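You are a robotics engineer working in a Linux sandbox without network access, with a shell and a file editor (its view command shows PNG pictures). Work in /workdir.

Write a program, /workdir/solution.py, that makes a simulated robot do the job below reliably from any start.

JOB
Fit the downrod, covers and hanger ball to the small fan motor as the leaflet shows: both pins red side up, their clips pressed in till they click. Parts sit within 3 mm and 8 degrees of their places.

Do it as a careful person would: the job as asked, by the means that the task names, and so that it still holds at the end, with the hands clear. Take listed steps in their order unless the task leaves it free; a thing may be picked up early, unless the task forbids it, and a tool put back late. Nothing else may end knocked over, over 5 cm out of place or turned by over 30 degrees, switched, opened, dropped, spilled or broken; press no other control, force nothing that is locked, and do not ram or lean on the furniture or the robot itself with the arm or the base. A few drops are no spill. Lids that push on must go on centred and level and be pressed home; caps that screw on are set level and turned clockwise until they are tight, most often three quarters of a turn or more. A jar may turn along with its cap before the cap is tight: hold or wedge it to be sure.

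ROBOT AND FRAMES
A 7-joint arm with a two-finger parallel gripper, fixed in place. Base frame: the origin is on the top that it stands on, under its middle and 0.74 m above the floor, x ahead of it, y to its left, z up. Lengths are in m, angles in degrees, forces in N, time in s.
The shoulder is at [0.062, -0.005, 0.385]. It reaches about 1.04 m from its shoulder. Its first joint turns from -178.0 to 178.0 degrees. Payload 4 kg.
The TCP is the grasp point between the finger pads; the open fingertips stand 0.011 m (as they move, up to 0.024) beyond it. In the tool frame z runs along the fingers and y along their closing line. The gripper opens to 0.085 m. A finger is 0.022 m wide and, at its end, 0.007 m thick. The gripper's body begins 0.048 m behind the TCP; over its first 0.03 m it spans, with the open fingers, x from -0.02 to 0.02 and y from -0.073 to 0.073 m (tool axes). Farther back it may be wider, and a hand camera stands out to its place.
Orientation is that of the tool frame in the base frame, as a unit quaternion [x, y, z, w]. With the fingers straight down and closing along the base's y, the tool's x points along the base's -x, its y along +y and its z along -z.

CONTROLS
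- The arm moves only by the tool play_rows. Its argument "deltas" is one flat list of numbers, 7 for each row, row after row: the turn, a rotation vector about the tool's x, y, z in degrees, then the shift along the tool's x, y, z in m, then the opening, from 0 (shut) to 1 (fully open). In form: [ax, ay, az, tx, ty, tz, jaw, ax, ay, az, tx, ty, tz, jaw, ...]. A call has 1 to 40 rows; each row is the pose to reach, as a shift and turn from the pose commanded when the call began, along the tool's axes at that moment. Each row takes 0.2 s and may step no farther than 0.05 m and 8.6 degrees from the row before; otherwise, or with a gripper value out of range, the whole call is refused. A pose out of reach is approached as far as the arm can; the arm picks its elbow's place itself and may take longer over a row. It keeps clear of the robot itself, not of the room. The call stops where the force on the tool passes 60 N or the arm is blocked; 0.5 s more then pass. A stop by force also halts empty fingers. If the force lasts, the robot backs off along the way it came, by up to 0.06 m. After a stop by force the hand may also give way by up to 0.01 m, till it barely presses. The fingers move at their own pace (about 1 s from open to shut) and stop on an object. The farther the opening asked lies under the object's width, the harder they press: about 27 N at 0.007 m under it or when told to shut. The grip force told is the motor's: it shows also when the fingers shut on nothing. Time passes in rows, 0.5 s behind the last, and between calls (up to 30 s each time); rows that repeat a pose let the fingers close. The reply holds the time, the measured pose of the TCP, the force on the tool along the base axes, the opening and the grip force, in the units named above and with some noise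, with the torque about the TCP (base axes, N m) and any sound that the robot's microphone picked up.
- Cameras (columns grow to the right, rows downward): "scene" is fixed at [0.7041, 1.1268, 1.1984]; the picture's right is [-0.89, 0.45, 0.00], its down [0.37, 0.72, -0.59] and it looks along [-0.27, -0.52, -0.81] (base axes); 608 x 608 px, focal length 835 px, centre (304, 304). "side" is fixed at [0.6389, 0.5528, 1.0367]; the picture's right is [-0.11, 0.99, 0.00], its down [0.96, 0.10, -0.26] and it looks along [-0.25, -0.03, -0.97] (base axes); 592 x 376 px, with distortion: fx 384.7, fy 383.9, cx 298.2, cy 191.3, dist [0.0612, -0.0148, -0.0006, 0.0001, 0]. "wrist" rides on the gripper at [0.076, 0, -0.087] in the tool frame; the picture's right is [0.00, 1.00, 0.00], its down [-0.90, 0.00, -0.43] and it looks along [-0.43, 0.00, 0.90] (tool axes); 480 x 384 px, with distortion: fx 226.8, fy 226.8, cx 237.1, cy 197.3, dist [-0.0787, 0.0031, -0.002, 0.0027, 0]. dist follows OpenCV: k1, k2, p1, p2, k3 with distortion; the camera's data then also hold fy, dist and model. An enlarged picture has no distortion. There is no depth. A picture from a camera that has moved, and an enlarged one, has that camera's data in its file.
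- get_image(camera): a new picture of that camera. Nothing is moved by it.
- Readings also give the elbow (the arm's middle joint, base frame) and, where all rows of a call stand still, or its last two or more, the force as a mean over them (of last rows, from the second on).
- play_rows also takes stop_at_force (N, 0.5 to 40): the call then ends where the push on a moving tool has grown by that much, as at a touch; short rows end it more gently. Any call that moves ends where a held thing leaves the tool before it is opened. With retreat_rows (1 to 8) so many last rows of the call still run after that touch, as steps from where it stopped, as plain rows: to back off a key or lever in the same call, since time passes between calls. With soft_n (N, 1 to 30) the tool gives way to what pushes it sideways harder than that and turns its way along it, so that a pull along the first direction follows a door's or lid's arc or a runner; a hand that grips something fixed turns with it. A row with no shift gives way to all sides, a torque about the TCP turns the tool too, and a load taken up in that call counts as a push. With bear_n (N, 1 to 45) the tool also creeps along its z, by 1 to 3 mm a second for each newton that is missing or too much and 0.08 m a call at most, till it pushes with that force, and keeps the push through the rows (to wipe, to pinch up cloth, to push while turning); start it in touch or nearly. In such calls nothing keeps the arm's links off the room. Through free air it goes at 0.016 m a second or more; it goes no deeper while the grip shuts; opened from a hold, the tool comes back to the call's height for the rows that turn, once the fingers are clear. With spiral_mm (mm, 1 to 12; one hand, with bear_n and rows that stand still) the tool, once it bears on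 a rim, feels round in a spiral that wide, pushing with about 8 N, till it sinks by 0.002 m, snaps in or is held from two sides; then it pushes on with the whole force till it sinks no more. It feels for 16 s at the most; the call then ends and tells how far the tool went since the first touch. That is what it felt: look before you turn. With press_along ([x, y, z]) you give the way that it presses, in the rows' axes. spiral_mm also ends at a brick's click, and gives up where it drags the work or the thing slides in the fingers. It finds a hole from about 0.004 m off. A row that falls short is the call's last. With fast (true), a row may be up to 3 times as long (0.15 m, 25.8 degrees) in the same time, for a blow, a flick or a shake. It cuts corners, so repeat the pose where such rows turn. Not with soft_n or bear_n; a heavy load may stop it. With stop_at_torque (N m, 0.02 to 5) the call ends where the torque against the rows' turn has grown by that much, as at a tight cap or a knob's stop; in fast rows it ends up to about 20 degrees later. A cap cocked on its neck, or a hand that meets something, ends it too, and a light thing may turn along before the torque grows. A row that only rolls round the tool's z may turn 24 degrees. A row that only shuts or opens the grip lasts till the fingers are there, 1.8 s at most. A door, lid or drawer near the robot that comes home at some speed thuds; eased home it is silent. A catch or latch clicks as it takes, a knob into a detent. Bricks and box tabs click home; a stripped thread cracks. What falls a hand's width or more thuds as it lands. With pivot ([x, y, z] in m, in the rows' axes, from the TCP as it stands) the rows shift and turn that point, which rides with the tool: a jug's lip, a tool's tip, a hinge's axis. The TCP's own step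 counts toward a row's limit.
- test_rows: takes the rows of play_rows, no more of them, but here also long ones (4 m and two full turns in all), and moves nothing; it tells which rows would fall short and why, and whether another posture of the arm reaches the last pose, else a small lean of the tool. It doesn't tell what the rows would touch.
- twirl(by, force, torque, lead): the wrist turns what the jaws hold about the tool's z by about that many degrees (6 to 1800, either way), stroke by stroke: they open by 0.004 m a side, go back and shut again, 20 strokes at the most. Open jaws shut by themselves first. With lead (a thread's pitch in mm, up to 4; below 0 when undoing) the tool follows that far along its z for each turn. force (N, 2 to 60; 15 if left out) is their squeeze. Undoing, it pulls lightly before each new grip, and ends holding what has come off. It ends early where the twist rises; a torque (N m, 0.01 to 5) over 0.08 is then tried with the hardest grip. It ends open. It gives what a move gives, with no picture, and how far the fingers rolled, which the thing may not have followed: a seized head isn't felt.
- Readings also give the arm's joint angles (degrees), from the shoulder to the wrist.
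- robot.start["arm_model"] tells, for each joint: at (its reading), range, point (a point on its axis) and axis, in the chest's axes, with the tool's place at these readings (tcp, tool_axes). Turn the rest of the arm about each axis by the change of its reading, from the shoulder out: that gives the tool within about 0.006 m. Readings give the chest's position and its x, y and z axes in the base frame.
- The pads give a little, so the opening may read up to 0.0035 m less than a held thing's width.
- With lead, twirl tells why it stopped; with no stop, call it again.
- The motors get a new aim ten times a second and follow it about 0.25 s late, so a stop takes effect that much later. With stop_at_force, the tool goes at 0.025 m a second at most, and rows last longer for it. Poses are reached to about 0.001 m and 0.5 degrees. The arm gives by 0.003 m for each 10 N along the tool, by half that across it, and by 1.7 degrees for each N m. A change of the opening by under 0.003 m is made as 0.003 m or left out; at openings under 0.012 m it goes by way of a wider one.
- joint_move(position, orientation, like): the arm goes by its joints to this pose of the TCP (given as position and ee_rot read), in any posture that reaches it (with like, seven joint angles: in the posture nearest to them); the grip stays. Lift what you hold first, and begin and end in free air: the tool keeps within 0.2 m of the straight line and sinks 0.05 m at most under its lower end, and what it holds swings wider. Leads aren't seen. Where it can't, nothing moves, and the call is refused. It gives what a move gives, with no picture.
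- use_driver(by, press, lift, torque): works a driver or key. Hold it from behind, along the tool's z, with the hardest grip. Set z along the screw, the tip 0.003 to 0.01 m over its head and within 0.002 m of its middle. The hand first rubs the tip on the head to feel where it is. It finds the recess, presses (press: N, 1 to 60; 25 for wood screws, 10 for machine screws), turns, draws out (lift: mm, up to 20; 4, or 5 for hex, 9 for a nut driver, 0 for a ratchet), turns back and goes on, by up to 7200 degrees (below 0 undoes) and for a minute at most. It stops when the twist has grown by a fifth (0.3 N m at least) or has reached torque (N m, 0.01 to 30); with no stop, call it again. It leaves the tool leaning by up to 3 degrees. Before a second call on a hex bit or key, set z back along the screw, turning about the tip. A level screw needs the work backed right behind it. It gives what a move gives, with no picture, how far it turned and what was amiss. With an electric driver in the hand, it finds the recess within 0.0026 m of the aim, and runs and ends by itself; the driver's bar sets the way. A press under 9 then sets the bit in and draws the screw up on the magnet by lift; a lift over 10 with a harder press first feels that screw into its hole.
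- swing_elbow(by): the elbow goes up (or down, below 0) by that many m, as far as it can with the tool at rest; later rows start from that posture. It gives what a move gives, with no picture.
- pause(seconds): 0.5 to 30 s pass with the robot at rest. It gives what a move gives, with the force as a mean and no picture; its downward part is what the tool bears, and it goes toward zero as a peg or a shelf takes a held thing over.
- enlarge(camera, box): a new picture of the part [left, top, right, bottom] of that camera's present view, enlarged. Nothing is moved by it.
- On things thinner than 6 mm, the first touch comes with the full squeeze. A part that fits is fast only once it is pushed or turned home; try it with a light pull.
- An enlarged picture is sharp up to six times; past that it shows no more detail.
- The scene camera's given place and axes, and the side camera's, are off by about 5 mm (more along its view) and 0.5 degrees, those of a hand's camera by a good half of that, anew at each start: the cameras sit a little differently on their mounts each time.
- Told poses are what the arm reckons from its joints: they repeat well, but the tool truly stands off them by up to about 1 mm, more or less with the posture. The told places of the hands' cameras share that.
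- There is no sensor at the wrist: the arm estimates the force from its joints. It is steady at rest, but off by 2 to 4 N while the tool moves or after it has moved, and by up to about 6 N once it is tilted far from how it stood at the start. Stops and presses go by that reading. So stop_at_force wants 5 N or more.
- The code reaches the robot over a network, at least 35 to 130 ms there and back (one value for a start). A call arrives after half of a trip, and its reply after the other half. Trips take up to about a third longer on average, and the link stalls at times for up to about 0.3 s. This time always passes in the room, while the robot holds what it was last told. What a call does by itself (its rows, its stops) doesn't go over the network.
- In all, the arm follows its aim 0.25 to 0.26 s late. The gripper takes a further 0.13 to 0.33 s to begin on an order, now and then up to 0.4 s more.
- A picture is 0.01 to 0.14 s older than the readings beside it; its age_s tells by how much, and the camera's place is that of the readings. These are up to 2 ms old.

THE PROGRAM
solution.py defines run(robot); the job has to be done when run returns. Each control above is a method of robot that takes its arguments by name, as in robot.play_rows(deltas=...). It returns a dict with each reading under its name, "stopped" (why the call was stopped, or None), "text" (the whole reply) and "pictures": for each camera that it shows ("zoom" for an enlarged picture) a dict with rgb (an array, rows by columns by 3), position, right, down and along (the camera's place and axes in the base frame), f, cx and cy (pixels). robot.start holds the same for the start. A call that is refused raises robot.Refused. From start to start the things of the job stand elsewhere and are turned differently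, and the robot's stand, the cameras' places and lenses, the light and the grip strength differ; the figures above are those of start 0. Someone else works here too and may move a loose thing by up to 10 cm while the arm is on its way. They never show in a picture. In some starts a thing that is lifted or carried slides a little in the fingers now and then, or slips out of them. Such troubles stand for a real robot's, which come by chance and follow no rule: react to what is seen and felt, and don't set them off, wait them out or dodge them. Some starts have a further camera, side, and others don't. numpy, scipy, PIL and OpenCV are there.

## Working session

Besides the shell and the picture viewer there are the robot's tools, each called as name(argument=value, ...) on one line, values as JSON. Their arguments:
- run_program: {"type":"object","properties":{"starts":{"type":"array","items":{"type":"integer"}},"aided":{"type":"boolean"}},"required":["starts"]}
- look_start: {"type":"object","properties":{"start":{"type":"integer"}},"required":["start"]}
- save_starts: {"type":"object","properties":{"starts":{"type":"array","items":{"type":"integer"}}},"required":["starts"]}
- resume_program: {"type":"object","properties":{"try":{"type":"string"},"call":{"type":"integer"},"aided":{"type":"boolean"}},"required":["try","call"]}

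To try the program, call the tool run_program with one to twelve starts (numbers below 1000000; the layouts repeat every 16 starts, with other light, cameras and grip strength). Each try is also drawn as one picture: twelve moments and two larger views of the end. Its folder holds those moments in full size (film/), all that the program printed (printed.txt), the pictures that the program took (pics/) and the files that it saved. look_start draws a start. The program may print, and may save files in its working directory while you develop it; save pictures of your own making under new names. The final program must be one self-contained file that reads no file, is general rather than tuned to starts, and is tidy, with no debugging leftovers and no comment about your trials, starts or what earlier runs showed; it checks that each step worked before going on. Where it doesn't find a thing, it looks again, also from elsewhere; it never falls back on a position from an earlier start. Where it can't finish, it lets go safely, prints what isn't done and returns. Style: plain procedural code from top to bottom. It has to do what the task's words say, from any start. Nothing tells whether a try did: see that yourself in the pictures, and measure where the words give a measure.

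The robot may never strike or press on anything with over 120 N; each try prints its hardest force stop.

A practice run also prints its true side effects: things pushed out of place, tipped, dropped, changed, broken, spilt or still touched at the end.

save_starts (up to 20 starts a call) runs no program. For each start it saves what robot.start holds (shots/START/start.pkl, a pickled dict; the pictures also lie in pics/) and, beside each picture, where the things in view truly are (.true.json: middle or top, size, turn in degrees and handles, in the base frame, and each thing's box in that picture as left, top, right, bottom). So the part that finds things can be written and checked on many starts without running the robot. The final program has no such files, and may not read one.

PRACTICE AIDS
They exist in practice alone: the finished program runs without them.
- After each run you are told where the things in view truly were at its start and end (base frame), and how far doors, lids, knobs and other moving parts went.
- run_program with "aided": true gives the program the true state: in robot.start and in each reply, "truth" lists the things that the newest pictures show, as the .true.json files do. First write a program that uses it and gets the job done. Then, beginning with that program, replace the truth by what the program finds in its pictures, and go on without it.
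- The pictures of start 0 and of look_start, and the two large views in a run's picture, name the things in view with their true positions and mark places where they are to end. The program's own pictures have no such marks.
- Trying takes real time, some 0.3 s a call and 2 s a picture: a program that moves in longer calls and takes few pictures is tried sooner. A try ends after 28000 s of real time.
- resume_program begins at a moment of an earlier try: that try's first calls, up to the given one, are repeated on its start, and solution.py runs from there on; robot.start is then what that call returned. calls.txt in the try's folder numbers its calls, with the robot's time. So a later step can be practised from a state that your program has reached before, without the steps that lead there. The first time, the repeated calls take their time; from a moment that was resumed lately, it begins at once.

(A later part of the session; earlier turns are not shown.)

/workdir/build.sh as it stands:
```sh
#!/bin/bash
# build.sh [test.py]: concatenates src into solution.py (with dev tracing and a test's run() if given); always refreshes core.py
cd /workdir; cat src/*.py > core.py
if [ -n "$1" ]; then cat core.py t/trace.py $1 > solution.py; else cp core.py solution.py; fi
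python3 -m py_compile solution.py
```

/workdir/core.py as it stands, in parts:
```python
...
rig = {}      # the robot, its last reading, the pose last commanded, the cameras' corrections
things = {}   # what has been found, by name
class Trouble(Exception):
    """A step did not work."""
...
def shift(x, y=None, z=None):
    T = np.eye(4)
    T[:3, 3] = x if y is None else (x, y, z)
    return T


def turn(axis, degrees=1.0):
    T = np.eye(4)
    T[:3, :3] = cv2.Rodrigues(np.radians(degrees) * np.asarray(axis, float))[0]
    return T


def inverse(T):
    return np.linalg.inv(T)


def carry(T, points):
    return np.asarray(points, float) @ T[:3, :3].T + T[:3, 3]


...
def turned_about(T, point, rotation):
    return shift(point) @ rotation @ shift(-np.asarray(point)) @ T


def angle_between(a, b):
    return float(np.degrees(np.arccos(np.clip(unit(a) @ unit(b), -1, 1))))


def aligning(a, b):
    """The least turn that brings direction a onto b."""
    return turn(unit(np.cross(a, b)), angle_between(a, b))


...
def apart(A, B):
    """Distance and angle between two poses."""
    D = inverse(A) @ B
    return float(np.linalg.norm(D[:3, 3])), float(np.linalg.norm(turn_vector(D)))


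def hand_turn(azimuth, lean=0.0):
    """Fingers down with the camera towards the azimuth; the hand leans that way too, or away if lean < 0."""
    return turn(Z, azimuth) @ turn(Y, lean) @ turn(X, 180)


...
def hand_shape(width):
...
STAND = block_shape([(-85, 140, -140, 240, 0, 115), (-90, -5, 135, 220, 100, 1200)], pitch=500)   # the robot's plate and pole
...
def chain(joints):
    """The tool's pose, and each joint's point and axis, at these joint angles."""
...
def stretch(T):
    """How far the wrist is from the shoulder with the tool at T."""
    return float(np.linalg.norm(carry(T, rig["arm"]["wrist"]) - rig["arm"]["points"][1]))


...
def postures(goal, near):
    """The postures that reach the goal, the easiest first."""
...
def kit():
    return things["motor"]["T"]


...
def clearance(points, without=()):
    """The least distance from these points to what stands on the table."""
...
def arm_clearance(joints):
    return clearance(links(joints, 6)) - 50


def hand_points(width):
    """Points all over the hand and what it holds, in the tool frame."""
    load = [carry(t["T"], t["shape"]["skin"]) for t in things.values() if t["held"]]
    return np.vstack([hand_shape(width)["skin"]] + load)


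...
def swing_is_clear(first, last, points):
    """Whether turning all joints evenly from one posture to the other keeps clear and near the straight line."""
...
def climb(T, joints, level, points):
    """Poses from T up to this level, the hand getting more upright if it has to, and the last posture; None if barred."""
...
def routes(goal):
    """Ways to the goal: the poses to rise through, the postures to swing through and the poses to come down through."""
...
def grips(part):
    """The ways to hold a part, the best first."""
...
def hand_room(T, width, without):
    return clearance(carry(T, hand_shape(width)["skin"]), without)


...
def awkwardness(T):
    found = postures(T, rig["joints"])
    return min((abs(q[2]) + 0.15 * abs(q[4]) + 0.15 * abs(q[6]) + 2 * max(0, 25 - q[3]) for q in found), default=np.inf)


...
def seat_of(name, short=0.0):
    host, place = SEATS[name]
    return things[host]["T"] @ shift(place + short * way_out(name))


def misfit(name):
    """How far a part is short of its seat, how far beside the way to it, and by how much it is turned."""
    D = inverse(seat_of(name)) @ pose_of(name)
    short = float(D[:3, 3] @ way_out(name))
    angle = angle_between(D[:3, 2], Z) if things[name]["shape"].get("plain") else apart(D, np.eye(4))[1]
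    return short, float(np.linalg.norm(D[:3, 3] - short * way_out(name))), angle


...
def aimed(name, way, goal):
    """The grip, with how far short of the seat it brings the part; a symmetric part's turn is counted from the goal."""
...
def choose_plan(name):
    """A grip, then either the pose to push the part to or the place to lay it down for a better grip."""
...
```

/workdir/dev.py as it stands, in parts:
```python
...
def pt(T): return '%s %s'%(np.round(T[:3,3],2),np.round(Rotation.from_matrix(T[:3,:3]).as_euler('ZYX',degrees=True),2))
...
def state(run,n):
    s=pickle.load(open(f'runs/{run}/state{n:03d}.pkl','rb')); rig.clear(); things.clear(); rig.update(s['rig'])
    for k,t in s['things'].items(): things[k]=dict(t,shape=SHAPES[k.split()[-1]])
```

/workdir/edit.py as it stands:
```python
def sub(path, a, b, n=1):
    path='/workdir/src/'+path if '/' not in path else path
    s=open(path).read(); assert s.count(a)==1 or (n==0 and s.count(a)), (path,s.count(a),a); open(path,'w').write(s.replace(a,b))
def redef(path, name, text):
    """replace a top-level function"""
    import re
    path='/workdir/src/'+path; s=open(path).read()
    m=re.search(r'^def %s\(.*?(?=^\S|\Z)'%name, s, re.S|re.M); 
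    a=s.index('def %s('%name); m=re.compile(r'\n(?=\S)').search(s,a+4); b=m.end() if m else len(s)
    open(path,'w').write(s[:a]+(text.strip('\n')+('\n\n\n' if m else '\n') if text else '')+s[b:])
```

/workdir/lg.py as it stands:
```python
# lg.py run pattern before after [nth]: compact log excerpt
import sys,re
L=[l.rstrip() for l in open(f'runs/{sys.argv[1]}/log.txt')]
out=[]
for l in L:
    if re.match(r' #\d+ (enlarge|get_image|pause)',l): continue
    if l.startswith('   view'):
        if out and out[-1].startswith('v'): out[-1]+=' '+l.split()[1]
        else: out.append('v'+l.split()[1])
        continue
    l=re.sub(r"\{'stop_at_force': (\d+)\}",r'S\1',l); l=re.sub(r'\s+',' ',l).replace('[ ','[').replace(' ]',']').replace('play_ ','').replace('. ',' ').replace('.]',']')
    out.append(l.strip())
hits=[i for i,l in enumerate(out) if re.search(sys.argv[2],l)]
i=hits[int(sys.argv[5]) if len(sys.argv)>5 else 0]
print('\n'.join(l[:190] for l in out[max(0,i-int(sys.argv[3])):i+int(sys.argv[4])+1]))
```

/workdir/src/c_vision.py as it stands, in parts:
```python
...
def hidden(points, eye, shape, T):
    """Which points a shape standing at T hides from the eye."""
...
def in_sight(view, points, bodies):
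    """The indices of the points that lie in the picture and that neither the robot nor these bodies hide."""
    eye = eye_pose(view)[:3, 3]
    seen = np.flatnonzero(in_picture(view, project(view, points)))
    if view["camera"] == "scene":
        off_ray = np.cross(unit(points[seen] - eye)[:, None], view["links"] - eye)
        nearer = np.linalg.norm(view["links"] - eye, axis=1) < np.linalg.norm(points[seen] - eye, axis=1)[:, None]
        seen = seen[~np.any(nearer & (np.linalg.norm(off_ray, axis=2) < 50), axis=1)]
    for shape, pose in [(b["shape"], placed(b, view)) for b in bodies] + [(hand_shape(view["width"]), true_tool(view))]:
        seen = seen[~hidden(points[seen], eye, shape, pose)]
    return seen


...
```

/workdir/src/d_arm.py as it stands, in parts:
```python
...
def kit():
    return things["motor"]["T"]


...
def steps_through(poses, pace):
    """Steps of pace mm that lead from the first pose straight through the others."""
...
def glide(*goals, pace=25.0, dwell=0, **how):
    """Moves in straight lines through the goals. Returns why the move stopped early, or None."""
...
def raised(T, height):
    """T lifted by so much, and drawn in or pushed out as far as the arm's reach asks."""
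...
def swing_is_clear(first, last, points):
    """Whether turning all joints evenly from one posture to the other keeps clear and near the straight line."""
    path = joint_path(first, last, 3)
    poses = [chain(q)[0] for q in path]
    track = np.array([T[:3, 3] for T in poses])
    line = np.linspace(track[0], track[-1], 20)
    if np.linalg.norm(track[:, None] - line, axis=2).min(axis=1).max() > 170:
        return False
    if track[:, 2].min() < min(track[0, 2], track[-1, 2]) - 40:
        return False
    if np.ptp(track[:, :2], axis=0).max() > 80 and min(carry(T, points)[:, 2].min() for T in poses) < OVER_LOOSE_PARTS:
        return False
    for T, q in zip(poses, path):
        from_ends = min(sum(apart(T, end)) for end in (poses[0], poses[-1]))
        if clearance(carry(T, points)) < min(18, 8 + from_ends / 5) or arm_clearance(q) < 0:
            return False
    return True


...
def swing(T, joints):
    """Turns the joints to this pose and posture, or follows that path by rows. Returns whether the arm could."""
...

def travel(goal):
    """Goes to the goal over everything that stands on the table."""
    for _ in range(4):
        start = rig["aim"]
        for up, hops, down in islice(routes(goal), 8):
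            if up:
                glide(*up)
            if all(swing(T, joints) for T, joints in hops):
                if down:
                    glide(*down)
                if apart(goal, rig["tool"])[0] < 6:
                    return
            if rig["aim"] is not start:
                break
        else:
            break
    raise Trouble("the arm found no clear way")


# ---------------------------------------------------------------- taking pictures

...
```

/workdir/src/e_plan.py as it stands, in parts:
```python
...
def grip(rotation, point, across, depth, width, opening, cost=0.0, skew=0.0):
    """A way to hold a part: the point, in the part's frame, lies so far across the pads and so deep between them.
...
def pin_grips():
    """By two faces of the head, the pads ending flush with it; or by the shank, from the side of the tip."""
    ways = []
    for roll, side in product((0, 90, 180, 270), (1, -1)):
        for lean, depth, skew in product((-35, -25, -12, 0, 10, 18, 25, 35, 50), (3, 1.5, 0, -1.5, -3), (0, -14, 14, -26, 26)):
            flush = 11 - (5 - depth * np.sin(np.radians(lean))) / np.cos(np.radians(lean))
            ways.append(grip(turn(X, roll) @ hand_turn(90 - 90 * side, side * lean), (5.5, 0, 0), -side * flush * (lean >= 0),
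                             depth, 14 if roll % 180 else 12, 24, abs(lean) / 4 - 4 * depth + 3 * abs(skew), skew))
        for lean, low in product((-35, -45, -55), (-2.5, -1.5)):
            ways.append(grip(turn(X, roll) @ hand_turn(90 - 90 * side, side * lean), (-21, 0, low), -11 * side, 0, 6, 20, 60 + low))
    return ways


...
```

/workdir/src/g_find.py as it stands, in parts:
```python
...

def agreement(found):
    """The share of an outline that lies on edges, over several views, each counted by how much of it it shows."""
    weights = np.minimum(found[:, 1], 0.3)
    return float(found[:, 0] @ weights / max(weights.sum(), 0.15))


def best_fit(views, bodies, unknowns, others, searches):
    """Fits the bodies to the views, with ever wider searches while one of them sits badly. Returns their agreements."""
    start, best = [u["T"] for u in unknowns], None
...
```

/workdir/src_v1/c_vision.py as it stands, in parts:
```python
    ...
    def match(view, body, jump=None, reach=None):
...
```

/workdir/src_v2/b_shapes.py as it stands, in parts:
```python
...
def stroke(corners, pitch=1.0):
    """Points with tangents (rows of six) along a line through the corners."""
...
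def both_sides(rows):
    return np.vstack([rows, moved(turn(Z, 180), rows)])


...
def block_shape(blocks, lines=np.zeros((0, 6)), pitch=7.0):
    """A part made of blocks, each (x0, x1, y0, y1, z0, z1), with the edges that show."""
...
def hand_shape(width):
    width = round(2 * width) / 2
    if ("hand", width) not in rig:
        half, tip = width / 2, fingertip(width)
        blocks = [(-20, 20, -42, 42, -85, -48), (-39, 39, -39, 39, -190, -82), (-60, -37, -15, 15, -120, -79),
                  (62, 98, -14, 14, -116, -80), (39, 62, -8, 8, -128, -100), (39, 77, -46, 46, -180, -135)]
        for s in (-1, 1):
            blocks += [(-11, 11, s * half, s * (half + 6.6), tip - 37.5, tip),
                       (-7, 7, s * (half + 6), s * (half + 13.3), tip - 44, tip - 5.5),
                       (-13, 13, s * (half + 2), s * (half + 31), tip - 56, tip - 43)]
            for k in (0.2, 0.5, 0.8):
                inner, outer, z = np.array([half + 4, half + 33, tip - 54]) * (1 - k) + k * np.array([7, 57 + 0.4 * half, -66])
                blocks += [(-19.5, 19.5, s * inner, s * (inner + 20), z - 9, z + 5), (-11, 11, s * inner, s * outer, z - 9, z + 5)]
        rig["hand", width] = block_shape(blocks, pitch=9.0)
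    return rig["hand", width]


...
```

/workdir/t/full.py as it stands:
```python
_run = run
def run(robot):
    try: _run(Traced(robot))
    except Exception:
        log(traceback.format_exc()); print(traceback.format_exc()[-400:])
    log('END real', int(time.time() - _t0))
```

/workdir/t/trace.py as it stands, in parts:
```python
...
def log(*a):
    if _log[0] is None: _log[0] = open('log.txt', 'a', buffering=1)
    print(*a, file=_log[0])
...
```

```bash
cd /workdir && cat > t/r1.py <<'E'
from dev import *
import time
state('015_start99',319)
print(rig['joints'], pt(inverse(kit())@rig['aim']))
way,goal,place=choose_plan('canopy')
way=aimed('canopy',way,goal[0])
G=shift(0,0,45)@things['canopy']['T']@way['onto']
print(pt(inverse(kit())@G),pt(inverse(kit())@things['canopy']['T']),postures(G,rig['joints']),stretch(G),rig['arm']['span'])
rig['width']=20
P=hand_points(20)
for end in postures(G,rig['joints']):
  for level in (0,160,220,280,340,400):
    up=climb(rig['aim'],rig['joints'],level,P); dn=climb(G,end,level,P)
    print(level, up and up[1].round(), dn and dn[1].round(), up and dn and swing_is_clear(up[1],dn[1],P))
t=time.time(); print(len(list(routes(G))),time.time()-t)
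E
./build.sh t/full.py; python3 -m t.r1
```

```text
[ 82.   40.3  50.3 136.2 -49.2 -11.6 -12.7] [ -2.51   5.57 215.42] [ -62.26  -44.44 -179.76]
[-192.73  -37.18  115.7 ] [-119.83    0.2   164.03] [-245.83   -6.49    8.73] [-134.83    0.2    -0.02] [array([  1.  ,  40.33,   0.55, 118.07,   5.6 ,  37.28, -80.44]), array([ -15.89,   43.39,  -23.64,  117.46, -151.14,  -41.87,   75.99]), array([ 25.05,  44.54,  35.03, 118.96, 151.58, -42.02, 134.31])] 389.90242485507605 735.2286521567639
0 [ 82.  40.  50. 136. -49. -12. -13.] [  1.  40.   1. 118.   6.  37. -80.] False
160 [ 82.  40.  50. 136. -49. -12. -13.] [  1.  34.   0. 117.   5.  45. -80.] False
220 [ 83.  40.  52. 136. -49. -11. -12.] [  0.  27.  -0. 114.   5.  55. -79.] False
280 [ 99.  41.  78. 133. -51.   7.  -4.] [  0.  20.  -1. 109.   4.  66. -78.] False
340 [107.  43.  97. 128. -44.  23.  -5.] [  0.  16.  -1. 103.   4.  77. -77.] False
400 [112.  44. 109. 122. -37.  35.  -7.] [  0.  12.  -1.  96.   4.  87. -76.] False
0 [ 82.  40.  50. 136. -49. -12. -13.] [ -16.   43.  -24.  117. -151.  -42.   76.] False
160 [ 82.  40.  50. 136. -49. -12. -13.] [ -18.   38.  -27.  116. -155.  -49.   79.] False
220 [ 83.  40.  52. 136. -49. -11. -12.] [ -22.   31.  -31.  113. -160.  -58.   83.] False
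280 [ 99.  41.  78. 133. -51.   7.  -4.] [ -25.   24.  -34.  109. -164.  -68.   88.] False
340 [107.  43.  97. 128. -44.  23.  -5.] [ -27.   19.  -36.  103. -167.  -78.   91.] False
400 [112.  44. 109. 122. -37.  35.  -7.] [ -28.   16.  -37.   95. -169.  -88.   94.] False
0 [ 82.  40.  50. 136. -49. -12. -13.] [ 25.  45.  35. 119. 152. -42. 134.] False
160 [ 82.  40.  50. 136. -49. -12. -13.] [ 28.  39.  39. 118. 156. -48. 131.] False
220 [ 83.  40.  52. 136. -49. -11. -12.] [ 32.  32.  45. 115. 162. -58. 127.] False
280 [ 99.  41.  78. 133. -51.   7.  -4.] [ 36.  25.  48. 111. 167. -67. 123.] False
340 [107.  43.  97. 128. -44.  23.  -5.] [ 39.  20.  51. 105. 172. -77. 120.] False
400 [112.  44. 109. 122. -37.  35.  -7.] None None
0 3.421302318572998
```

```bash
cd /workdir && cat >> t/r1.py <<'E'
end=postures(G,rig['joints'])[0]
for level in (280,400):
    up=climb(rig['aim'],rig['joints'],level,P); dn=climb(G,end,level,P)
    for q in np.linspace(up[1],dn[1],9):
        T=chain(q)[0]; print(q.round(), pt(inverse(kit())@T), round(clearance(carry(T,P))), round(arm_clearance(q)))
E
python3 -m t.r1 | tail -18; rm -f v/a.png; python3 -m t.b1 16 31 35
```

```text
[ 99.  41.  78. 133. -51.   7.  -4.] [ -2.5    5.57 279.95] [ -62.26  -44.44 -179.76] 12 -9
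[ 86.  38.  68. 130. -44.  15. -13.] [-19.67   7.43 231.67] [ -69.35  -32.34 -178.4 ] -1 33
[ 74.  36.  58. 127. -37.  22. -23.] [-40.47  13.96 200.41] [ -76.27  -21.23 -178.64] 5 57
[ 62.  33.  48. 124. -30.  29. -32.] [-61.8   20.83 186.22] [-83.19 -11.66 179.81] 14 78
[ 49.  31.  39. 121. -23.  37. -41.] [-82.92  23.73 187.04] [-90.2  -4.1 177.2] 18 93
[ 37.  28.  29. 118. -16.  44. -50.] [-104.8    19.66  199.69] [-97.33   1.04 173.87] 34 103
[ 25.  26.  19. 115.  -9.  51. -60.] [-129.26    7.47  220.9 ] [-104.62    3.5   170.23] 58 104
[ 12.  23.   9. 112.  -3.  58. -69.] [-158.12  -12.18  248.14] [-112.08    3.2   166.78] 98 104
[  0.  20.  -1. 109.   4.  66. -78.] [-192.72  -37.16  279.96] [-119.83    0.2   164.03] 150 103
[112.  44. 109. 122. -37.  35.  -7.] [ -2.5    5.58 399.95] [ -62.26  -44.44 -179.76] 132 -47
[ 98.  40.  95. 119. -32.  41. -16.] [-23.62  -7.31 336.73] [-68.86 -31.36 177.9 ] 67 -5
[ 84.  36.  82. 115. -27.  48. -24.] [-49.67  -9.41 294.62] [-76.22 -19.68 175.6 ] 35 39
[ 70.  32.  68. 112. -22.  54. -33.] [-74.42  -5.94 274.76] [-83.74  -9.93 173.09] 45 65
[ 56.  28.  54. 109. -16.  61. -42.] [-96.01  -2.95 275.14] [-91.15  -2.51 170.46] 61 86
[ 42.  24.  40. 106. -11.  68. -50.] [-115.95   -4.67  291.92] [-98.34   2.29 167.96] 85 100
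[ 28.  20.  27. 102.  -6.  74. -59.] [-137.22  -12.32  320.76] [-105.36    4.31  165.89] 120 104
[ 14.  16.  13.  99.  -1.  81. -68.] [-162.43  -24.29  357.76] [-112.41    3.55  164.5 ] 163 104
[  0.  12.  -1.  96.   4.  87. -76.] [-192.72  -37.15  399.96] [-119.83    0.2   164.03] 215 103
[0.6316717535669538] [(0.950832371330391, 1.0), (0.3125111358035165, 1.0)] [275.14  55.65   8.55] [150.01  -0.09  -0.16] [0.11864743195474148, 0.0684733409434557]
[0.6067515169743619] [(0.8916223261949527, 1.0), (0.32188070775377114, 1.0)] [274.92  56.1    8.  ] [150.    -0.16  -0.29] [0.11469036340713501, 0.06817336659878492]
[0.6343797869605265] [(0.9501051310453196, 1.0), (0.31865444287573363, 1.0)] [275.04  55.93   8.03] [150.03  -0.03  -0.18] [0.11945788748562336, 0.07011649664491415]
```

View /workdir/v/a.png

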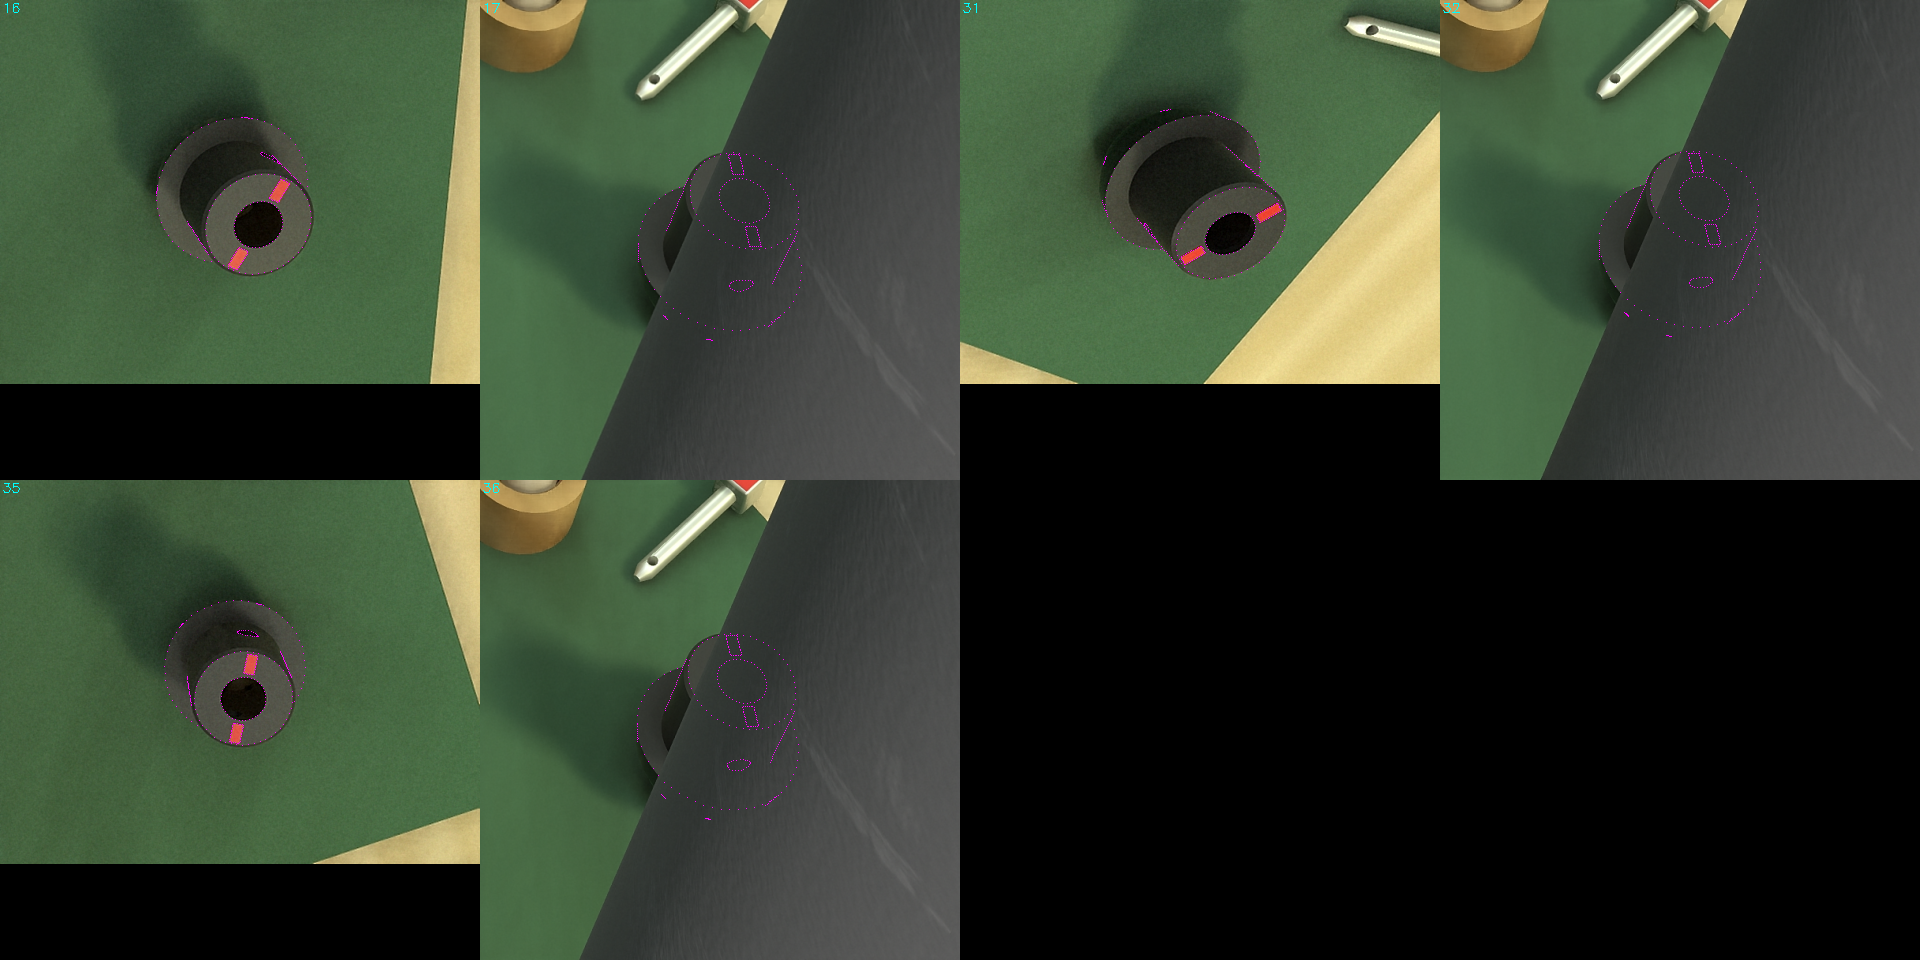

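```bash
cd /workdir && grep -h "PLAN lower clip.*direct\|PLAN upper clip.*direct" runs/015_start*/log.txt runs/014_start11/log.txt | cut -c1-120; ls runs/015_start106/state* runs/015_start103/state*; cat > t/c1.py <<'E'
from dev import *
import glob
for run in ('015_start106','015_start104','015_start98'):
    n=int(sorted(glob.glob(f'runs/{run}/state*'))[-1][-7:-4]); state(run,n)
    way,goal,_=choose_plan('lower clip')
    print(run,pt(way['T']),way['point'],way['cost'],misfit('lower pin'))
    for short in (2,0,-1,-2,-3):
        T=seat_of('lower clip',short)@way['T']
        print(short,pt(inverse(kit())@T),[ [round(things[n]['shape']['distance'](carry(inverse(things[n]['T'])@T,hand_shape(w)['skin'])).min(),1) for n in ('motor','rod')] for w in (1.4,5.5,7)])
n=int(sorted(glob.glob('runs/015_start103/state*'))[-1][-7:-4]); state('015_start103',n)
for k in things: print(k,pt(inverse(kit())@things[k]['T']))
ways=grips('pin')
for lean in (-25,-12,0,10,18,25,35,50):
  for w in ways:
    if w['width']==12 and abs(angle_between(w['T'][:3,2],-Z)-abs(lean))<1 and np.allclose(w['T'],w['onto']) and w['T'][0,2]*lean<=0:
        out=[]
        for s in (0,51):
            T=seat_of('upper pin',s)@w['T']; out.append((round(stretch(T)),round(hand_room(T,12,['upper pin']),1),round(awkwardness(T),0)))
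        print(lean,pt(w['T']),out); break
E
python3 -m t.c1
```

```text
PLAN lower clip cpu 5 ('[ 0.  26.7 44.7] [-90. -40. 180.]', 'cost 20', 'direct')
PLAN lower clip cpu 5 ('[ 0.  24.8 46. ] [-90. -32. 180.]', 'cost 19', 'direct')
PLAN lower clip cpu 6 ('[ 0.  26.7 44.7] [-90. -40. 180.]', 'cost 20', 'direct')
PLAN lower clip cpu 5 ('[-0.  26.8 44. ] [ 90.  32. 180.]', 'cost 23', 'direct')
PLAN lower clip cpu 4 ('[-0.  24.8 44.6] [ 90.  25. 180.]', 'cost 21', 'direct')
PLAN lower clip cpu 4 ('[-0.  26.8 44. ] [ 90.  32. 180.]', 'cost 23', 'direct')
PLAN lower clip cpu 7 ('[-0.  24.8 48. ] [ 90.  32. 180.]', 'cost 20', 'direct')
PLAN lower clip cpu 5 ('[ 0.  25.8 46. ] [-90. -32. 180.]', 'cost 22', 'direct')
PLAN lower clip cpu 3 ('[-0.  24.8 44.6] [ 90.  25. 180.]', 'cost 21', 'direct')
PLAN lower clip cpu 5 ('[ 0.  25.8 46. ] [-90. -32. 180.]', 'cost 22', 'direct')
PLAN lower clip cpu 5 ('[ 0.  27.7 44.7] [-90. -40. 180.]', 'cost 23', 'direct')
PLAN upper clip cpu 2 ('[ 0.   5.  55.5] [-90.   0. 180.]', 'cost -5', 'direct')
runs/015_start103/state050.pkl
runs/015_start103/state133.pkl
runs/015_start103/state251.pkl
runs/015_start103/state311.pkl
runs/015_start103/state351.pkl
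runs/015_start103/state396.pkl
runs/015_start103/state476.pkl
runs/015_start103/state515.pkl
runs/015_start106/state050.pkl
runs/015_start106/state102.pkl
runs/015_start106/state281.pkl
015_start106 [-0.   24.84 44.58] [ 90.  25. 180.] [ 0.   4.5 27. ] 21 (1.394788614051663, 0.6943980109289352, 1.7463226606630409)
2 [-18.17  25.83 143.71] [  88.62   24.44 -179.5 ] [[np.float64(0.6), np.float64(0.6)], [np.float64(-0.6), np.float64(0.2)], [np.float64(-0.6), np.float64(-0.6)]]
0 [-18.18  25.85 141.71] [  88.62   24.44 -179.5 ] [[np.float64(0.6), np.float64(0.6)], [np.float64(-1.0), np.float64(0.2)], [np.float64(-1.4), np.float64(-0.6)]]
-1 [-18.19  25.86 140.71] [  88.62   24.44 -179.5 ] [[np.float64(0.4), np.float64(0.6)], [np.float64(-1.0), np.float64(0.2)], [np.float64(-1.4), np.float64(-0.6)]]
-2 [-18.2   25.87 139.71] [  88.62   24.44 -179.5 ] [[np.float64(-0.3), np.float64(0.6)], [np.float64(-1.0), np.float64(0.2)], [np.float64(-1.4), np.float64(-0.6)]]
-3 [-18.21  25.88 138.72] [  88.62   24.44 -179.5 ] [[np.float64(-0.8), np.float64(0.6)], [np.float64(-0.8), np.float64(0.2)], [np.float64(-1.4), np.float64(-0.6)]]
015_start104 [-0.   26.83 43.97] [ 90.  32. 180.] [ 0.   4.5 29. ] 23 (0.3572225340849968, 0.48448820907936496, 1.0544675897298523)
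2 [-20.14  25.91 143.32] [  90.27   30.97 -179.77] [[np.float64(1.3), np.float64(1.2)], [np.float64(1.0), np.float64(0.4)], [np.float64(1.0), np.float64(-0.2)]]
0 [-20.14  25.95 141.32] [  90.27   30.97 -179.77] [[np.float64(0.4), np.float64(1.4)], [np.float64(-1.2), np.float64(0.4)], [np.float64(-1.2), np.float64(-0.2)]]
-1 [-20.15  25.97 140.32] [  90.27   30.97 -179.77] [[np.float64(0.4), np.float64(1.4)], [np.float64(-1.4), np.float64(0.4)], [np.float64(-1.8), np.float64(0.2)]]
-2 [-20.15  25.98 139.32] [  90.27   30.97 -179.77] [[np.float64(0.4), np.float64(1.4)], [np.float64(-1.4), np.float64(0.4)], [np.float64(-1.8), np.float64(0.2)]]
-3 [-20.15  26.   138.32] [  90.27   30.97 -179.77] [[np.float64(0.2), np.float64(1.4)], [np.float64(-1.4), np.float64(0.4)], [np.float64(-1.8), np.float64(0.2)]]
015_start98 [-0.   24.84 44.58] [ 90.  25. 180.] [ 0.   4.5 27. ] 21 (0.3701724560605726, 0.5039664201459653, 1.0160574258344353)
2 [-19.42  25.   143.88] [  90.17   25.04 -178.93] [[np.float64(0.8), np.float64(0.2)], [np.float64(-0.2), np.float64(0.2)], [np.float64(-0.4), np.float64(-0.2)]]
0 [-19.46  25.   141.88] [  90.17   25.04 -178.93] [[np.float64(0.8), np.float64(0.4)], [np.float64(-0.8), np.float64(0.2)], [np.float64(-1.4), np.float64(-0.2)]]
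-1 [-19.48  25.   140.88] [  90.17   25.04 -178.93] [[np.float64(0.3), np.float64(0.4)], [np.float64(-0.8), np.float64(0.2)], [np.float64(-1.4), np.float64(-0.2)]]
-2 [-19.49  25.   139.88] [  90.17   25.04 -178.93] [[np.float64(-0.4), np.float64(0.4)], [np.float64(-0.8), np.float64(0.2)], [np.float64(-1.4), np.float64(-0.2)]]
-3 [-19.51  25.   138.88] [  90.17   25.04 -178.93] [[np.float64(-1.1), np.float64(0.4)], [np.float64(-0.8), np.float64(0.2)], [np.float64(-1.4), np.float64(-0.2)]]
motor [ 0. -0.  0.] [ 0.  0. -0.]
board [ 0. -0.  0.] [ 0.  0. -0.]
holders [ 0. -0.  0.] [ 0.  0. -0.]
lower clip [-18.99  -0.89  96.49] [-0.34 -0.5  -1.87]
upper clip [-205.  -114.4   13.7] [ 0.  0. -0.]
cover [ 3.01  0.06 81.3 ] [-0.07 -0.13  0.19]
rod [-0.45  0.43 90.45] [-1.52  2.4   0.49]
ball [  3.62   0.33 194.77] [-1.24  2.01  0.32]
ring [  0.99  -0.33 143.4 ] [-0.3   0.05  0.02]
lower pin [ 17.05  -0.14 106.32] [-0.11  0.25 -1.09]
upper pin [ 224.71 -119.09   16.06] [-117.62   -4.89   90.12]
canopy [  4.    -0.41 154.09] [ 0.17 -0.26  0.51]
-25 [-3.69  0.   19.71] [  0. -25. 180.] [(433, -2.0, np.float64(14.0)), (474, 11.9, np.float64(12.0))]
-12 [ 0.98  0.   21.27] [  0. -12. 180.] [(499, -2.0, np.float64(7.0)), (542, 13.8, np.float64(6.0))]
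0 [11.5   0.   21.75] [  0.   0. 180.] [(565, 1.6, np.float64(4.0)), (609, 17.3, np.float64(4.0))]
10 [15.63  0.   20.3 ] [  0.  10. 180.] [(614, 1.6, np.float64(4.0)), (659, 18.1, np.float64(4.0))]
18 [18.61  0.   18.61] [  0.  18. 180.] [(650, 1.6, np.float64(5.0)), (697, 18.6, np.float64(4.0))]
25 [20.93  0.   16.8 ] [  0.  25. 180.] [(681, 1.6, np.float64(5.0)), (728, 19.1, np.float64(14.0))]
35 [23.71  0.   13.8 ] [  0.  35. 180.] [(721, 1.6, inf), (769, 19.6, inf)]
50 [26.53  0.    8.77] [  0.  50. 180.] [(772, 1.6, inf), (821, 18.7, inf)]
```

```bash
cd /workdir && ls runs/015_start98 | grep -v "view\|state"; for r in 014_start11 015_start96 015_start97 015_start98 015_start99 015_start102 015_start103 015_start104 015_start109; do echo $r; python3 - <<E
import re
L=open('runs/$r/log.txt').read().split('\n')
for nm in ('lower','upper'):
    ix=[i for i,l in enumerate(L) if '>> click_home '+nm in l]
    if not ix: continue
    i=ix[0]; out={'clip':[],'pin':[]}
    j=max(k for k in range(i) if 'OBSERVE' in L[k])
    for l in L[j:]:
        if l.startswith(('DONE','TROUBLE','PLAN')): break
        m=re.match(r'\s+'+nm+r' (clip|pin) change.*now \[(.*?)\] \[(.*?)\]',l)
        if m: out[m[1]].append(' '.join(m[2].split())+'/'+' '.join(m[3].split()))
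    for k in out: print('  ',k,' | '.join(out[k]))
E
done
```

```text
calls.txt
film
film.png
log.txt
pics
printed.txt
solution.py
014_start11
   clip -20.5 -0.3 112.1/1.1 0.5 -1. | -20.3 -0.5 102.1/-0.6 1. -0.2 | -19.7 -1.4 96.8/-2.4 0.2 -3.1 | -19.9 -0.9 96.7/-2.2 -0.1 -1.5
   pin 16.1 -0.1 106.3/0.5 0.5 -0.6 | 16.1 0.1 106.3/0.6 0.5 -0.4 | 16.3 0.2 106.3/0.6 0.4 -1.2 | 16.3 -0. 106.3/0.3 0.3 0.3
   clip -21.8 -0.4 231.7/-0.7 0.7 -1. | -21.9 1.4 223.1/-0.4 1.5 1.9 | -22.2 0. 216.6/-0.8 1.2 0.4 | -21.9 0.9 216.1/0.7 1. 0.5
   pin 14.6 0.3 226./0. 0.8 -0.4 | 14.5 0.3 226.1/0. 0.9 -0.5 | 14.4 0.4 226.2/0.8 -0.5 -0.4 | 15.1 0.4 226./0.2 0.2 -1.
015_start96
   clip -19.4 1.3 112.9/-1. 0.5 -0.6 | -20. 0.8 102.6/-1.3 0.5 -0.6 | -17.7 2.1 93.9/-1.7 -1.2 -1. | -18.8 2. 94.3/-2.5 -1.4 -0.6
   pin 16.8 0. 106.6/-0.7 0.6 -0.6 | 16.7 0.1 106.2/-1. 0.2 -1.4 | 16.7 0.5 106.2/-0.9 0.2 -5.6 | 17. 0. 106.2/-1. 0.5 -7.4
015_start97
   clip -20.1 0.1 112.2/0.4 0.1 -1. | -19. 0.3 101.2/0.1 -0.2 -0.3 | -18. -0.3 96./-1.9 -0.4 -3.9 | -17.3 1.4 95.9/-5.2 -2. 1.6
   pin 16.8 0.3 106.3/0.5 0.3 -0.8 | 16.5 0.2 106.3/0.5 0.3 -0.8 | 17.2 0.2 106.5/1.2 0.5 -4.5 | 17.3 0. 106.5/0.2 0.3 -0.7
015_start98
   clip -19.9 -0.2 111.9/-0.4 0.8 -0.5 | -20.2 0.1 102.3/-0.1 1. 0.2 | -21.6 1.3 96.7/-0.3 1.1 -0.2 | -20.2 0.3 96.2/9.1 0.7 -3.7
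   pin 16.6 0.2 106.3/-0.2 0.9 0.3 | 16.9 0.4 105.8/-0.1 0.2 -7.4 | 16.5 0.5 106.1/1. 0.1 -9.3 | 16.3 0.3 106.1/0.8 -0. -6.2
015_start99
   clip -20.4 0.7 112.2/0.5 0.4 -0.7 | -19.2 -0. 101.9/1.2 0.6 -0.8 | -19.3 -0.1 96.4/-0.6 0.6 -1.7 | -19.3 -0. 96.5/-1.2 0.5 -0.8
   pin 17. 0.4 106.2/0.5 0.6 -0.9 | 17.1 0.4 106.1/0.5 0.5 -0.9 | 17. 0.5 106.2/0.8 0.4 -1.7 | 17. 0.1 106.4/-0.2 0.6 -1.4
015_start102
   clip -20.2 -0.9 112.2/1.3 0.1 -2.4 | -20.1 -0.1 101.8/1.7 0.3 -0.2 | -19.5 0.3 96.4/1.5 0.3 -0.8 | -19.9 -0.9 96.7/-8.5 -0.4 -3.1
   pin 16.1 -0.1 106.4/0.7 0.4 -1.9 | 16.1 -0.1 106.5/0.4 0.5 -1.4 | 16.4 -0.1 106.6/0.2 0.4 -2.9 | 16.5 -0.2 106.7/-0.2 0.5 -2.5
015_start103
   clip -19.1 0.2 111.8/-1.2 0.1 -2.1 | -19.8 -0.5 102.2/-0.3 0.3 -1.6 | -18.8 -1.3 96.8/-1.1 -0.6 -3.7 | -19. -0.9 96.5/-0.3 -0.5 -1.9
   pin 17.1 -0.2 106.4/-0.1 0.1 -1.8 | 16.9 -0.2 106.4/-0.1 0.1 -1.7 | 17.1 -0.1 106.4/-0.2 0.1 -3.1 | 17.1 -0.1 106.3/-0.1 0.3 -1.1
015_start104
   clip -19.2 -0.4 113./0.4 -0.1 -0.8 | -20.7 -0.1 102./-0.3 0.9 0.6 | -18.1 0.8 95.3/-1.4 0.8 -3.6 | -17.1 1.9 94.5/-3.9 -0.6 0.2
   pin 16.6 0.2 106.4/0.3 0.1 0. | 16.4 0.3 106.1/0.2 -0.3 -0.6 | 16.3 0.6 106.5/0.7 -1. -5.5 | 16.1 0.5 106.3/0.8 -0.2 -6.7
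015_start109
   clip -20.5 0.1 112.4/-0.2 0. -2.4 | -19.7 -0.1 102.3/0.1 0. -1.4 | -16.7 1.3 96./-1.1 -0.8 -1.9 | -16.3 -3. 100.8/0.1 2. -2.5
   pin 16.4 -0.2 106.6/-0.2 -0. -1.6 | 16.4 -0.1 106.4/-0.5 -0.7 -1.9 | 16.1 0.2 106.7/0.2 -1.6 -8.6 | 15.9 0.2 106.1/0.3 -0.2 -9.3
```

```bash
cd /workdir && cp -r src src_015 && cat > e1.py <<'E'
from edit import *
# hand: finer tips
sub('b_shapes.py','''        rig["hand", width] = block_shape(blocks, pitch=9.0)
''','''        shape = block_shape(blocks, pitch=9.0)
        tips = [stroke([(-x, half + y, tip - z), (x, half + y, tip - z)], 2) for x, y, z in ((11, 6.6, 0), (7, 13.3, 5.5))]
        rig["hand", width] = dict(shape, skin=np.vstack([shape["skin"], both_sides(np.vstack(tips))[:, :3]]))
''')
# pole hides things from the scene camera
sub('c_vision.py','''        seen = seen[~np.any(nearer & (np.linalg.norm(off_ray, axis=2) < 50), axis=1)]
''','''        seen = seen[~np.any(nearer & (np.linalg.norm(off_ray, axis=2) < 50), axis=1)]
        seen = seen[~hidden(points[seen], eye, STAND, np.eye(4))]
''')
redef('g_find.py','agreement','''
def agreement(found):
    """The share of an outline that lies on edges, over several views, each counted by how much of it it shows.

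    A view that agrees counts for more than one that doesn't, since something unknown may stand in that one's way."""
    weights = np.minimum(found[:, 1], 0.3) * (0.3 + found[:, 0])
    return float(found[:, 0] @ weights / max(weights.sum(), 0.15))
''')
sub('e_plan.py','''            ways.append(grip(turn(X, roll) @ hand_turn(90 - 90 * side, side * lean), (-21, 0, low), -11 * side, 0, 6, 20, 60 + low))
''','''            ways.append(grip(turn(X, roll) @ hand_turn(90 - 90 * side, side * lean), carry(turn(X, roll), (-21, 0, low)),
                             -11 * side, 0, 6, 20, 60 + low))
''')
sub('d_arm.py','''    return things["motor"]["T"]
''','''    return things["board"]["T"]
''')
sub('d_arm.py','''        if clearance(carry(T, points)) < min(18, 8 + from_ends / 5) or arm_clearance(q) < 0:
''','''        if clearance(carry(T, points)) < min(18, 8 + from_ends / 5) or arm_clearance(q) < arm_room:
''')
sub('d_arm.py','''    for T, q in zip(poses, path):
        from_ends''','''    arm_room = min(0.0, arm_clearance(first) - 1)
    for T, q in zip(poses, path):
        from_ends''')
redef('d_arm.py','travel','''
def travel(goal):
    """Goes to the goal over everything that stands on the table; where there is no way, from higher up."""
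    for _ in range(5):
        start = rig["aim"]
        for up, hops, down in islice(routes(goal), 8):
            if up:
                glide(*up)
            if all(swing(T, joints) for T, joints in hops):
                if down:
                    glide(*down)
                if apart(goal, rig["tool"])[0] < 6:
                    return
            if rig["aim"] is not start:
                break
        else:
            if not stand_tall():
                break
    raise Trouble("the arm found no clear way")
''')
sub('d_arm.py','''def travel(goal):''','''def stand_tall():
    """Lifts the hand high and turns it upright. Returns whether that changed anything."""
    points = hand_points(rig["width"])
    up = climb(rig["aim"], rig["joints"], 350, points)
    if up is None:
        return False
    top = up[0][-1]
    upright = raised(turned_about(top, top[:3, 3], aligning(top[:3, 2], -Z)), 20)
    if sum(apart(upright, rig["aim"])) < 30 or any(clearance(carry(T, points)) < 15 for T in steps_through([top, upright], 15)):
        return False
    glide(*up[0][1:], upright)
    return True


def travel(goal):''')
E
python3 e1.py; grep -n '"motor"' src/*.py | cut -c1-150; ./build.sh t/full.py; python3 -m t.r1 | grep -v "^\[" | tail -20 | cut -c1-120; python3 -m t.b1 16
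```

```text
src/d_arm.py:73:    if "motor" not in things:
src/f_kit.py:28:    for name in ("motor", "board", "holders"):
src/f_kit.py:53:            found = fit([(views[-1], board)], [board, rig["lens"]["wrist"]], 40, [things["motor"]])[0, 0]
src/f_kit.py:66:    motor, board, lens = things["motor"], things["board"], rig["lens"]
src/f_kit.py:88:    lens, motor = rig["lens"]["scene"], things["motor"]
src/h_fit.py:4:SEATS = {"rod": ("motor", (0, 0, 91)), "lower pin": ("motor", (SLEEVE, 0, LOWER_HOLE)),
src/h_fit.py:73:    free = [n for n in (host, "ball" if name == "upper clip" else "rod") if n not in ("motor", name)]
src/h_fit.py:76:    return list(dict.fromkeys(free)), ["motor"] if name in ("rod", "lower pin", "lower clip", "cover") else []
0 [ 82.  40.  50. 136. -49. -12. -13.] [  1.  40.   1. 118.   6.  37. -80.] False
160 [ 82.  40.  50. 136. -49. -12. -13.] [  1.  34.   0. 117.   5.  45. -80.] False
220 [ 83.  40.  52. 136. -49. -11. -12.] [  0.  27.  -0. 114.   5.  55. -79.] False
280 [ 99.  41.  78. 133. -51.   7.  -4.] [  0.  20.  -1. 109.   4.  66. -78.] False
340 [107.  43.  97. 128. -44.  23.  -5.] [  0.  16.  -1. 103.   4.  77. -77.] False
400 [112.  44. 109. 122. -37.  35.  -7.] [  0.  12.  -1.  96.   4.  87. -76.] False
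0 [ 82.  40.  50. 136. -49. -12. -13.] [ -16.   43.  -24.  117. -151.  -42.   76.] False
160 [ 82.  40.  50. 136. -49. -12. -13.] [ -18.   38.  -27.  116. -155.  -49.   79.] False
220 [ 83.  40.  52. 136. -49. -11. -12.] [ -22.   31.  -31.  113. -160.  -58.   83.] False
280 [ 99.  41.  78. 133. -51.   7.  -4.] [ -25.   24.  -34.  109. -164.  -68.   88.] False
340 [107.  43.  97. 128. -44.  23.  -5.] [ -27.   19.  -36.  103. -167.  -78.   91.] False
400 [112.  44. 109. 122. -37.  35.  -7.] [ -28.   16.  -37.   95. -169.  -88.   94.] False
0 [ 82.  40.  50. 136. -49. -12. -13.] [ 25.  45.  35. 119. 152. -42. 134.] False
160 [ 82.  40.  50. 136. -49. -12. -13.] [ 28.  39.  39. 118. 156. -48. 131.] False
220 [ 83.  40.  52. 136. -49. -11. -12.] [ 32.  32.  45. 115. 162. -58. 127.] False
280 [ 99.  41.  78. 133. -51.   7.  -4.] [ 36.  25.  48. 111. 167. -67. 123.] False
340 [107.  43.  97. 128. -44.  23.  -5.] [ 39.  20.  51. 105. 172. -77. 120.] False
400 [112.  44. 109. 122. -37.  35.  -7.] None None
21 9.580725908279419
[0.9566870062906768] [(0.9566870062906768, 1.0), (0.0, 0.0)] [274.06  55.39   9.2 ] [150.03  -0.13  -0.14] [0.11864743195474148, 0.0684733409434557]
```

```bash
cd /workdir && python3 lg.py 014_start11 ">> bring_in upper pin" 4 44 | cut -c1-170 | grep -v "^v"
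```

```text
#463 t 678.6 [-20.2 -143.2 88.4] [-90.9 5.6 179.9] F [-0.5 -1.3 0.2] w 12.0
OBSERVE ok ['upper pin'] [] [0.87] [[0.86, 1.0], [0.87, 0.86]] drift [0.6 -0.1 -0.6] [-0 -0 0]
upper pin change [-1 0 -0.7] [-0.2 -0.3 0.5] now [-19.9 -151 65.6] [89 -5.9 0.5]
>> bring_in upper pin
#467 t 683.9 [-19.8 -143.6 339.6] [-90.9 5.6 179.9] F [1.7 -2.3 -1.7] w 12.0
#468 joint t 689.9 [77.2 1 339.3] [-179.7 -0.3 -179.8] F [0.1 -0.9 0.2] w 12.0 [74 38 15 66 -9 78 -150]
#469 t 691.5 [76.7 0.7 247.9] [-179.5 -0.3 -179.8] F [0 -0.8 0.6] w 12.0
OBSERVE ok ['upper pin', 'ball', 'rod'] [] [0.89, 0.98, 0.7] [[0.94, 1.0], [0.85, 0.4]] drift [-0.2 0.1 0.2] [-0 -0 -0]
upper pin change [-0.3 -0 0.6] [0 0 0.7] now [66.3 1.6 226.6] [0.3 -0 1.1] misfit [51.4 0.5 1]
ball change [-0.2 0 0] [0.1 0.2 -0.1] now [-1.3 0.9 194.8] [0.2 0.3 0.1] misfit [0.3 1.4 0.4]
rod change [-0 -0 0] [-0.1 0 -0] now [-0.6 -0.2 90.5] [0.5 0.1 0] misfit [-0.5 0.7 0.5]
#473 S8 t 695.5 [73.9 1.4 249.4] [-179.7 -0.6 -178.6] F [0.8 -0.4 -0.5] w 12.0
OBSERVE ok ['upper pin', 'ball', 'rod'] [] [0.89, 0.97, 0.73] [[0.95, 1.0], [0.83, 0.4]] drift [-0.2 0.2 0.5] [-0 -0.1 -0]
upper pin change [-0.1 0 0.2] [0.1 0.1 0.5] now [63.4 1.7 226.8] [0.3 0.4 0.4] misfit [48.4 0.7 0.3]
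ball change [0 0 0] [0.1 -0 -0] now [-1.2 0.9 194.8] [0.3 0.3 0.1] misfit [0.3 1.3 0.4]
rod change [-0 -0 0] [0.1 0 -0.1] now [-0.7 -0.2 90.6] [0.6 0.1 -0] misfit [-0.4 0.7 0.6]
#477 S8 t 699.3 [71.3 0.2 248.7] [-179.7 -1 -178.4] F [0.2 -1.1 -0.4] w 12.0
OBSERVE ok ['upper pin', 'ball', 'rod'] [] [0.86, 0.95, 0.74] [[0.93, 1.0], [0.81, 0.41]] drift [0 0.2 0.3] [-0 -0.1 -0.1]
upper pin change [0.2 -0 -0.4] [-0 0.6 0.3] now [61.1 1.2 226.2] [0.3 1.3 0.5] misfit [46 0.2 1]
ball change [0.1 0 -0.1] [0.1 -0 0] now [-1.1 1 194.8] [0.3 0.3 0.1] misfit [0.2 1.4 0.2]
rod change [-0 -0 -0] [-0.1 0.1 0] now [-0.7 -0.2 90.5] [0.5 0.2 0] misfit [-0.5 0.7 0.5]
#481 S8 t 702.9 [71.3 1 249] [-179.7 -0 -177.7] F [-0.3 -1.4 -0.7] w 12.0
>> slide_home upper pin 0.0
#482 S7 t 710.1 [22.3 0.5 249.1] [-179.7 -0 -177.7] F [0.7 -0.4 1.2] w 12.0
OBSERVE ok ['upper pin', 'ball', 'rod'] [] [0.91, 0.87, 0.6] [[0.9, 0.51], [0.93, 0.17]] drift [-0.6 0.3 0.4] [-0 -0.1 -0.1]
upper pin change [-0.1 -0.2 0.1] [-0.2 -0.2 -0.4] now [12.6 0.6 226.6] [0 0.1 -0.4] misfit [0.2 0.6 1.3]
ball change [-1.9 -0.3 0.1] [-0.2 -1.4 -0] now [-3 0.6 194.8] [0.1 -1.1 0] misfit [0.3 2.3 0.8]
rod change [0 0 -0] [-0.6 -0.5 0.4] now [-0.7 -0.2 90.5] [-0.1 -0.3 0.4] misfit [-0.5 0.7 0.5]
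>> let_go upper pin
#486 t 714.3 [22.3 0.5 248.9] [-179.7 -0 -177.7] F [0.7 -0.3 1.4] w 24.1 {'mean force': [0.22, 0.68, 1.28]}
#487 t 716.4 [21.3 4.3 299.6] [-179.7 -0 -177.7] F [0.3 -1.3 0.4] w 24.1
OBSERVE ok ['upper pin', 'ball', 'rod'] [] [0.9, 0.93, 0.75] [[0.84, 0.61], [0.97, 0.81]] drift [0.3 0.4 0.1] [-0.1 -0.1 -0.1]
upper pin change [2.2 -0.3 -0.4] [-0.4 0.4 1] now [14.8 0.3 226.2] [-0.4 0.6 0.6] misfit [0.7 0.6 0.8]
ball change [1 -0 -0.1] [-0.9 1.2 0] now [-1.9 0.6 194.8] [-0.8 0.1 0.1] misfit [0.2 1.5 0.9]
rod change [-0 -0 0] [0.1 0.2 -0.3] now [-0.7 -0.2 90.6] [0 -0.1 0.1] misfit [-0.4 0.8 0.1]
DONE upper pin [0.7 0.6 0.8] [14.8 0.3 226.2] [-0.4 0.6 0.6]
==== checkpoint upper pin call 490
PLAN upper clip cpu 2 ('[0 5 55.5] [-90 0 180]', 'cost -5', 'direct')
>> pick upper clip
#491 joint t 725.9 [-245.3 -111 280.3] [179.7 25 179.9] F [1.1 -1 -0.3] w 24.1 [12 17 2 120 -37 45 -74]
#492 t 728.1 [-245.3 -110.7 109.4] [179.7 24.9 179.8] F [0.3 -0.6 0.6] w 24.1
OBSERVE ok ['upper clip'] [] [0.97] [[0.97, 0.79], [0.96, 0.79]] drift [0.2 0.1 0.1] [0 0 -0]
```

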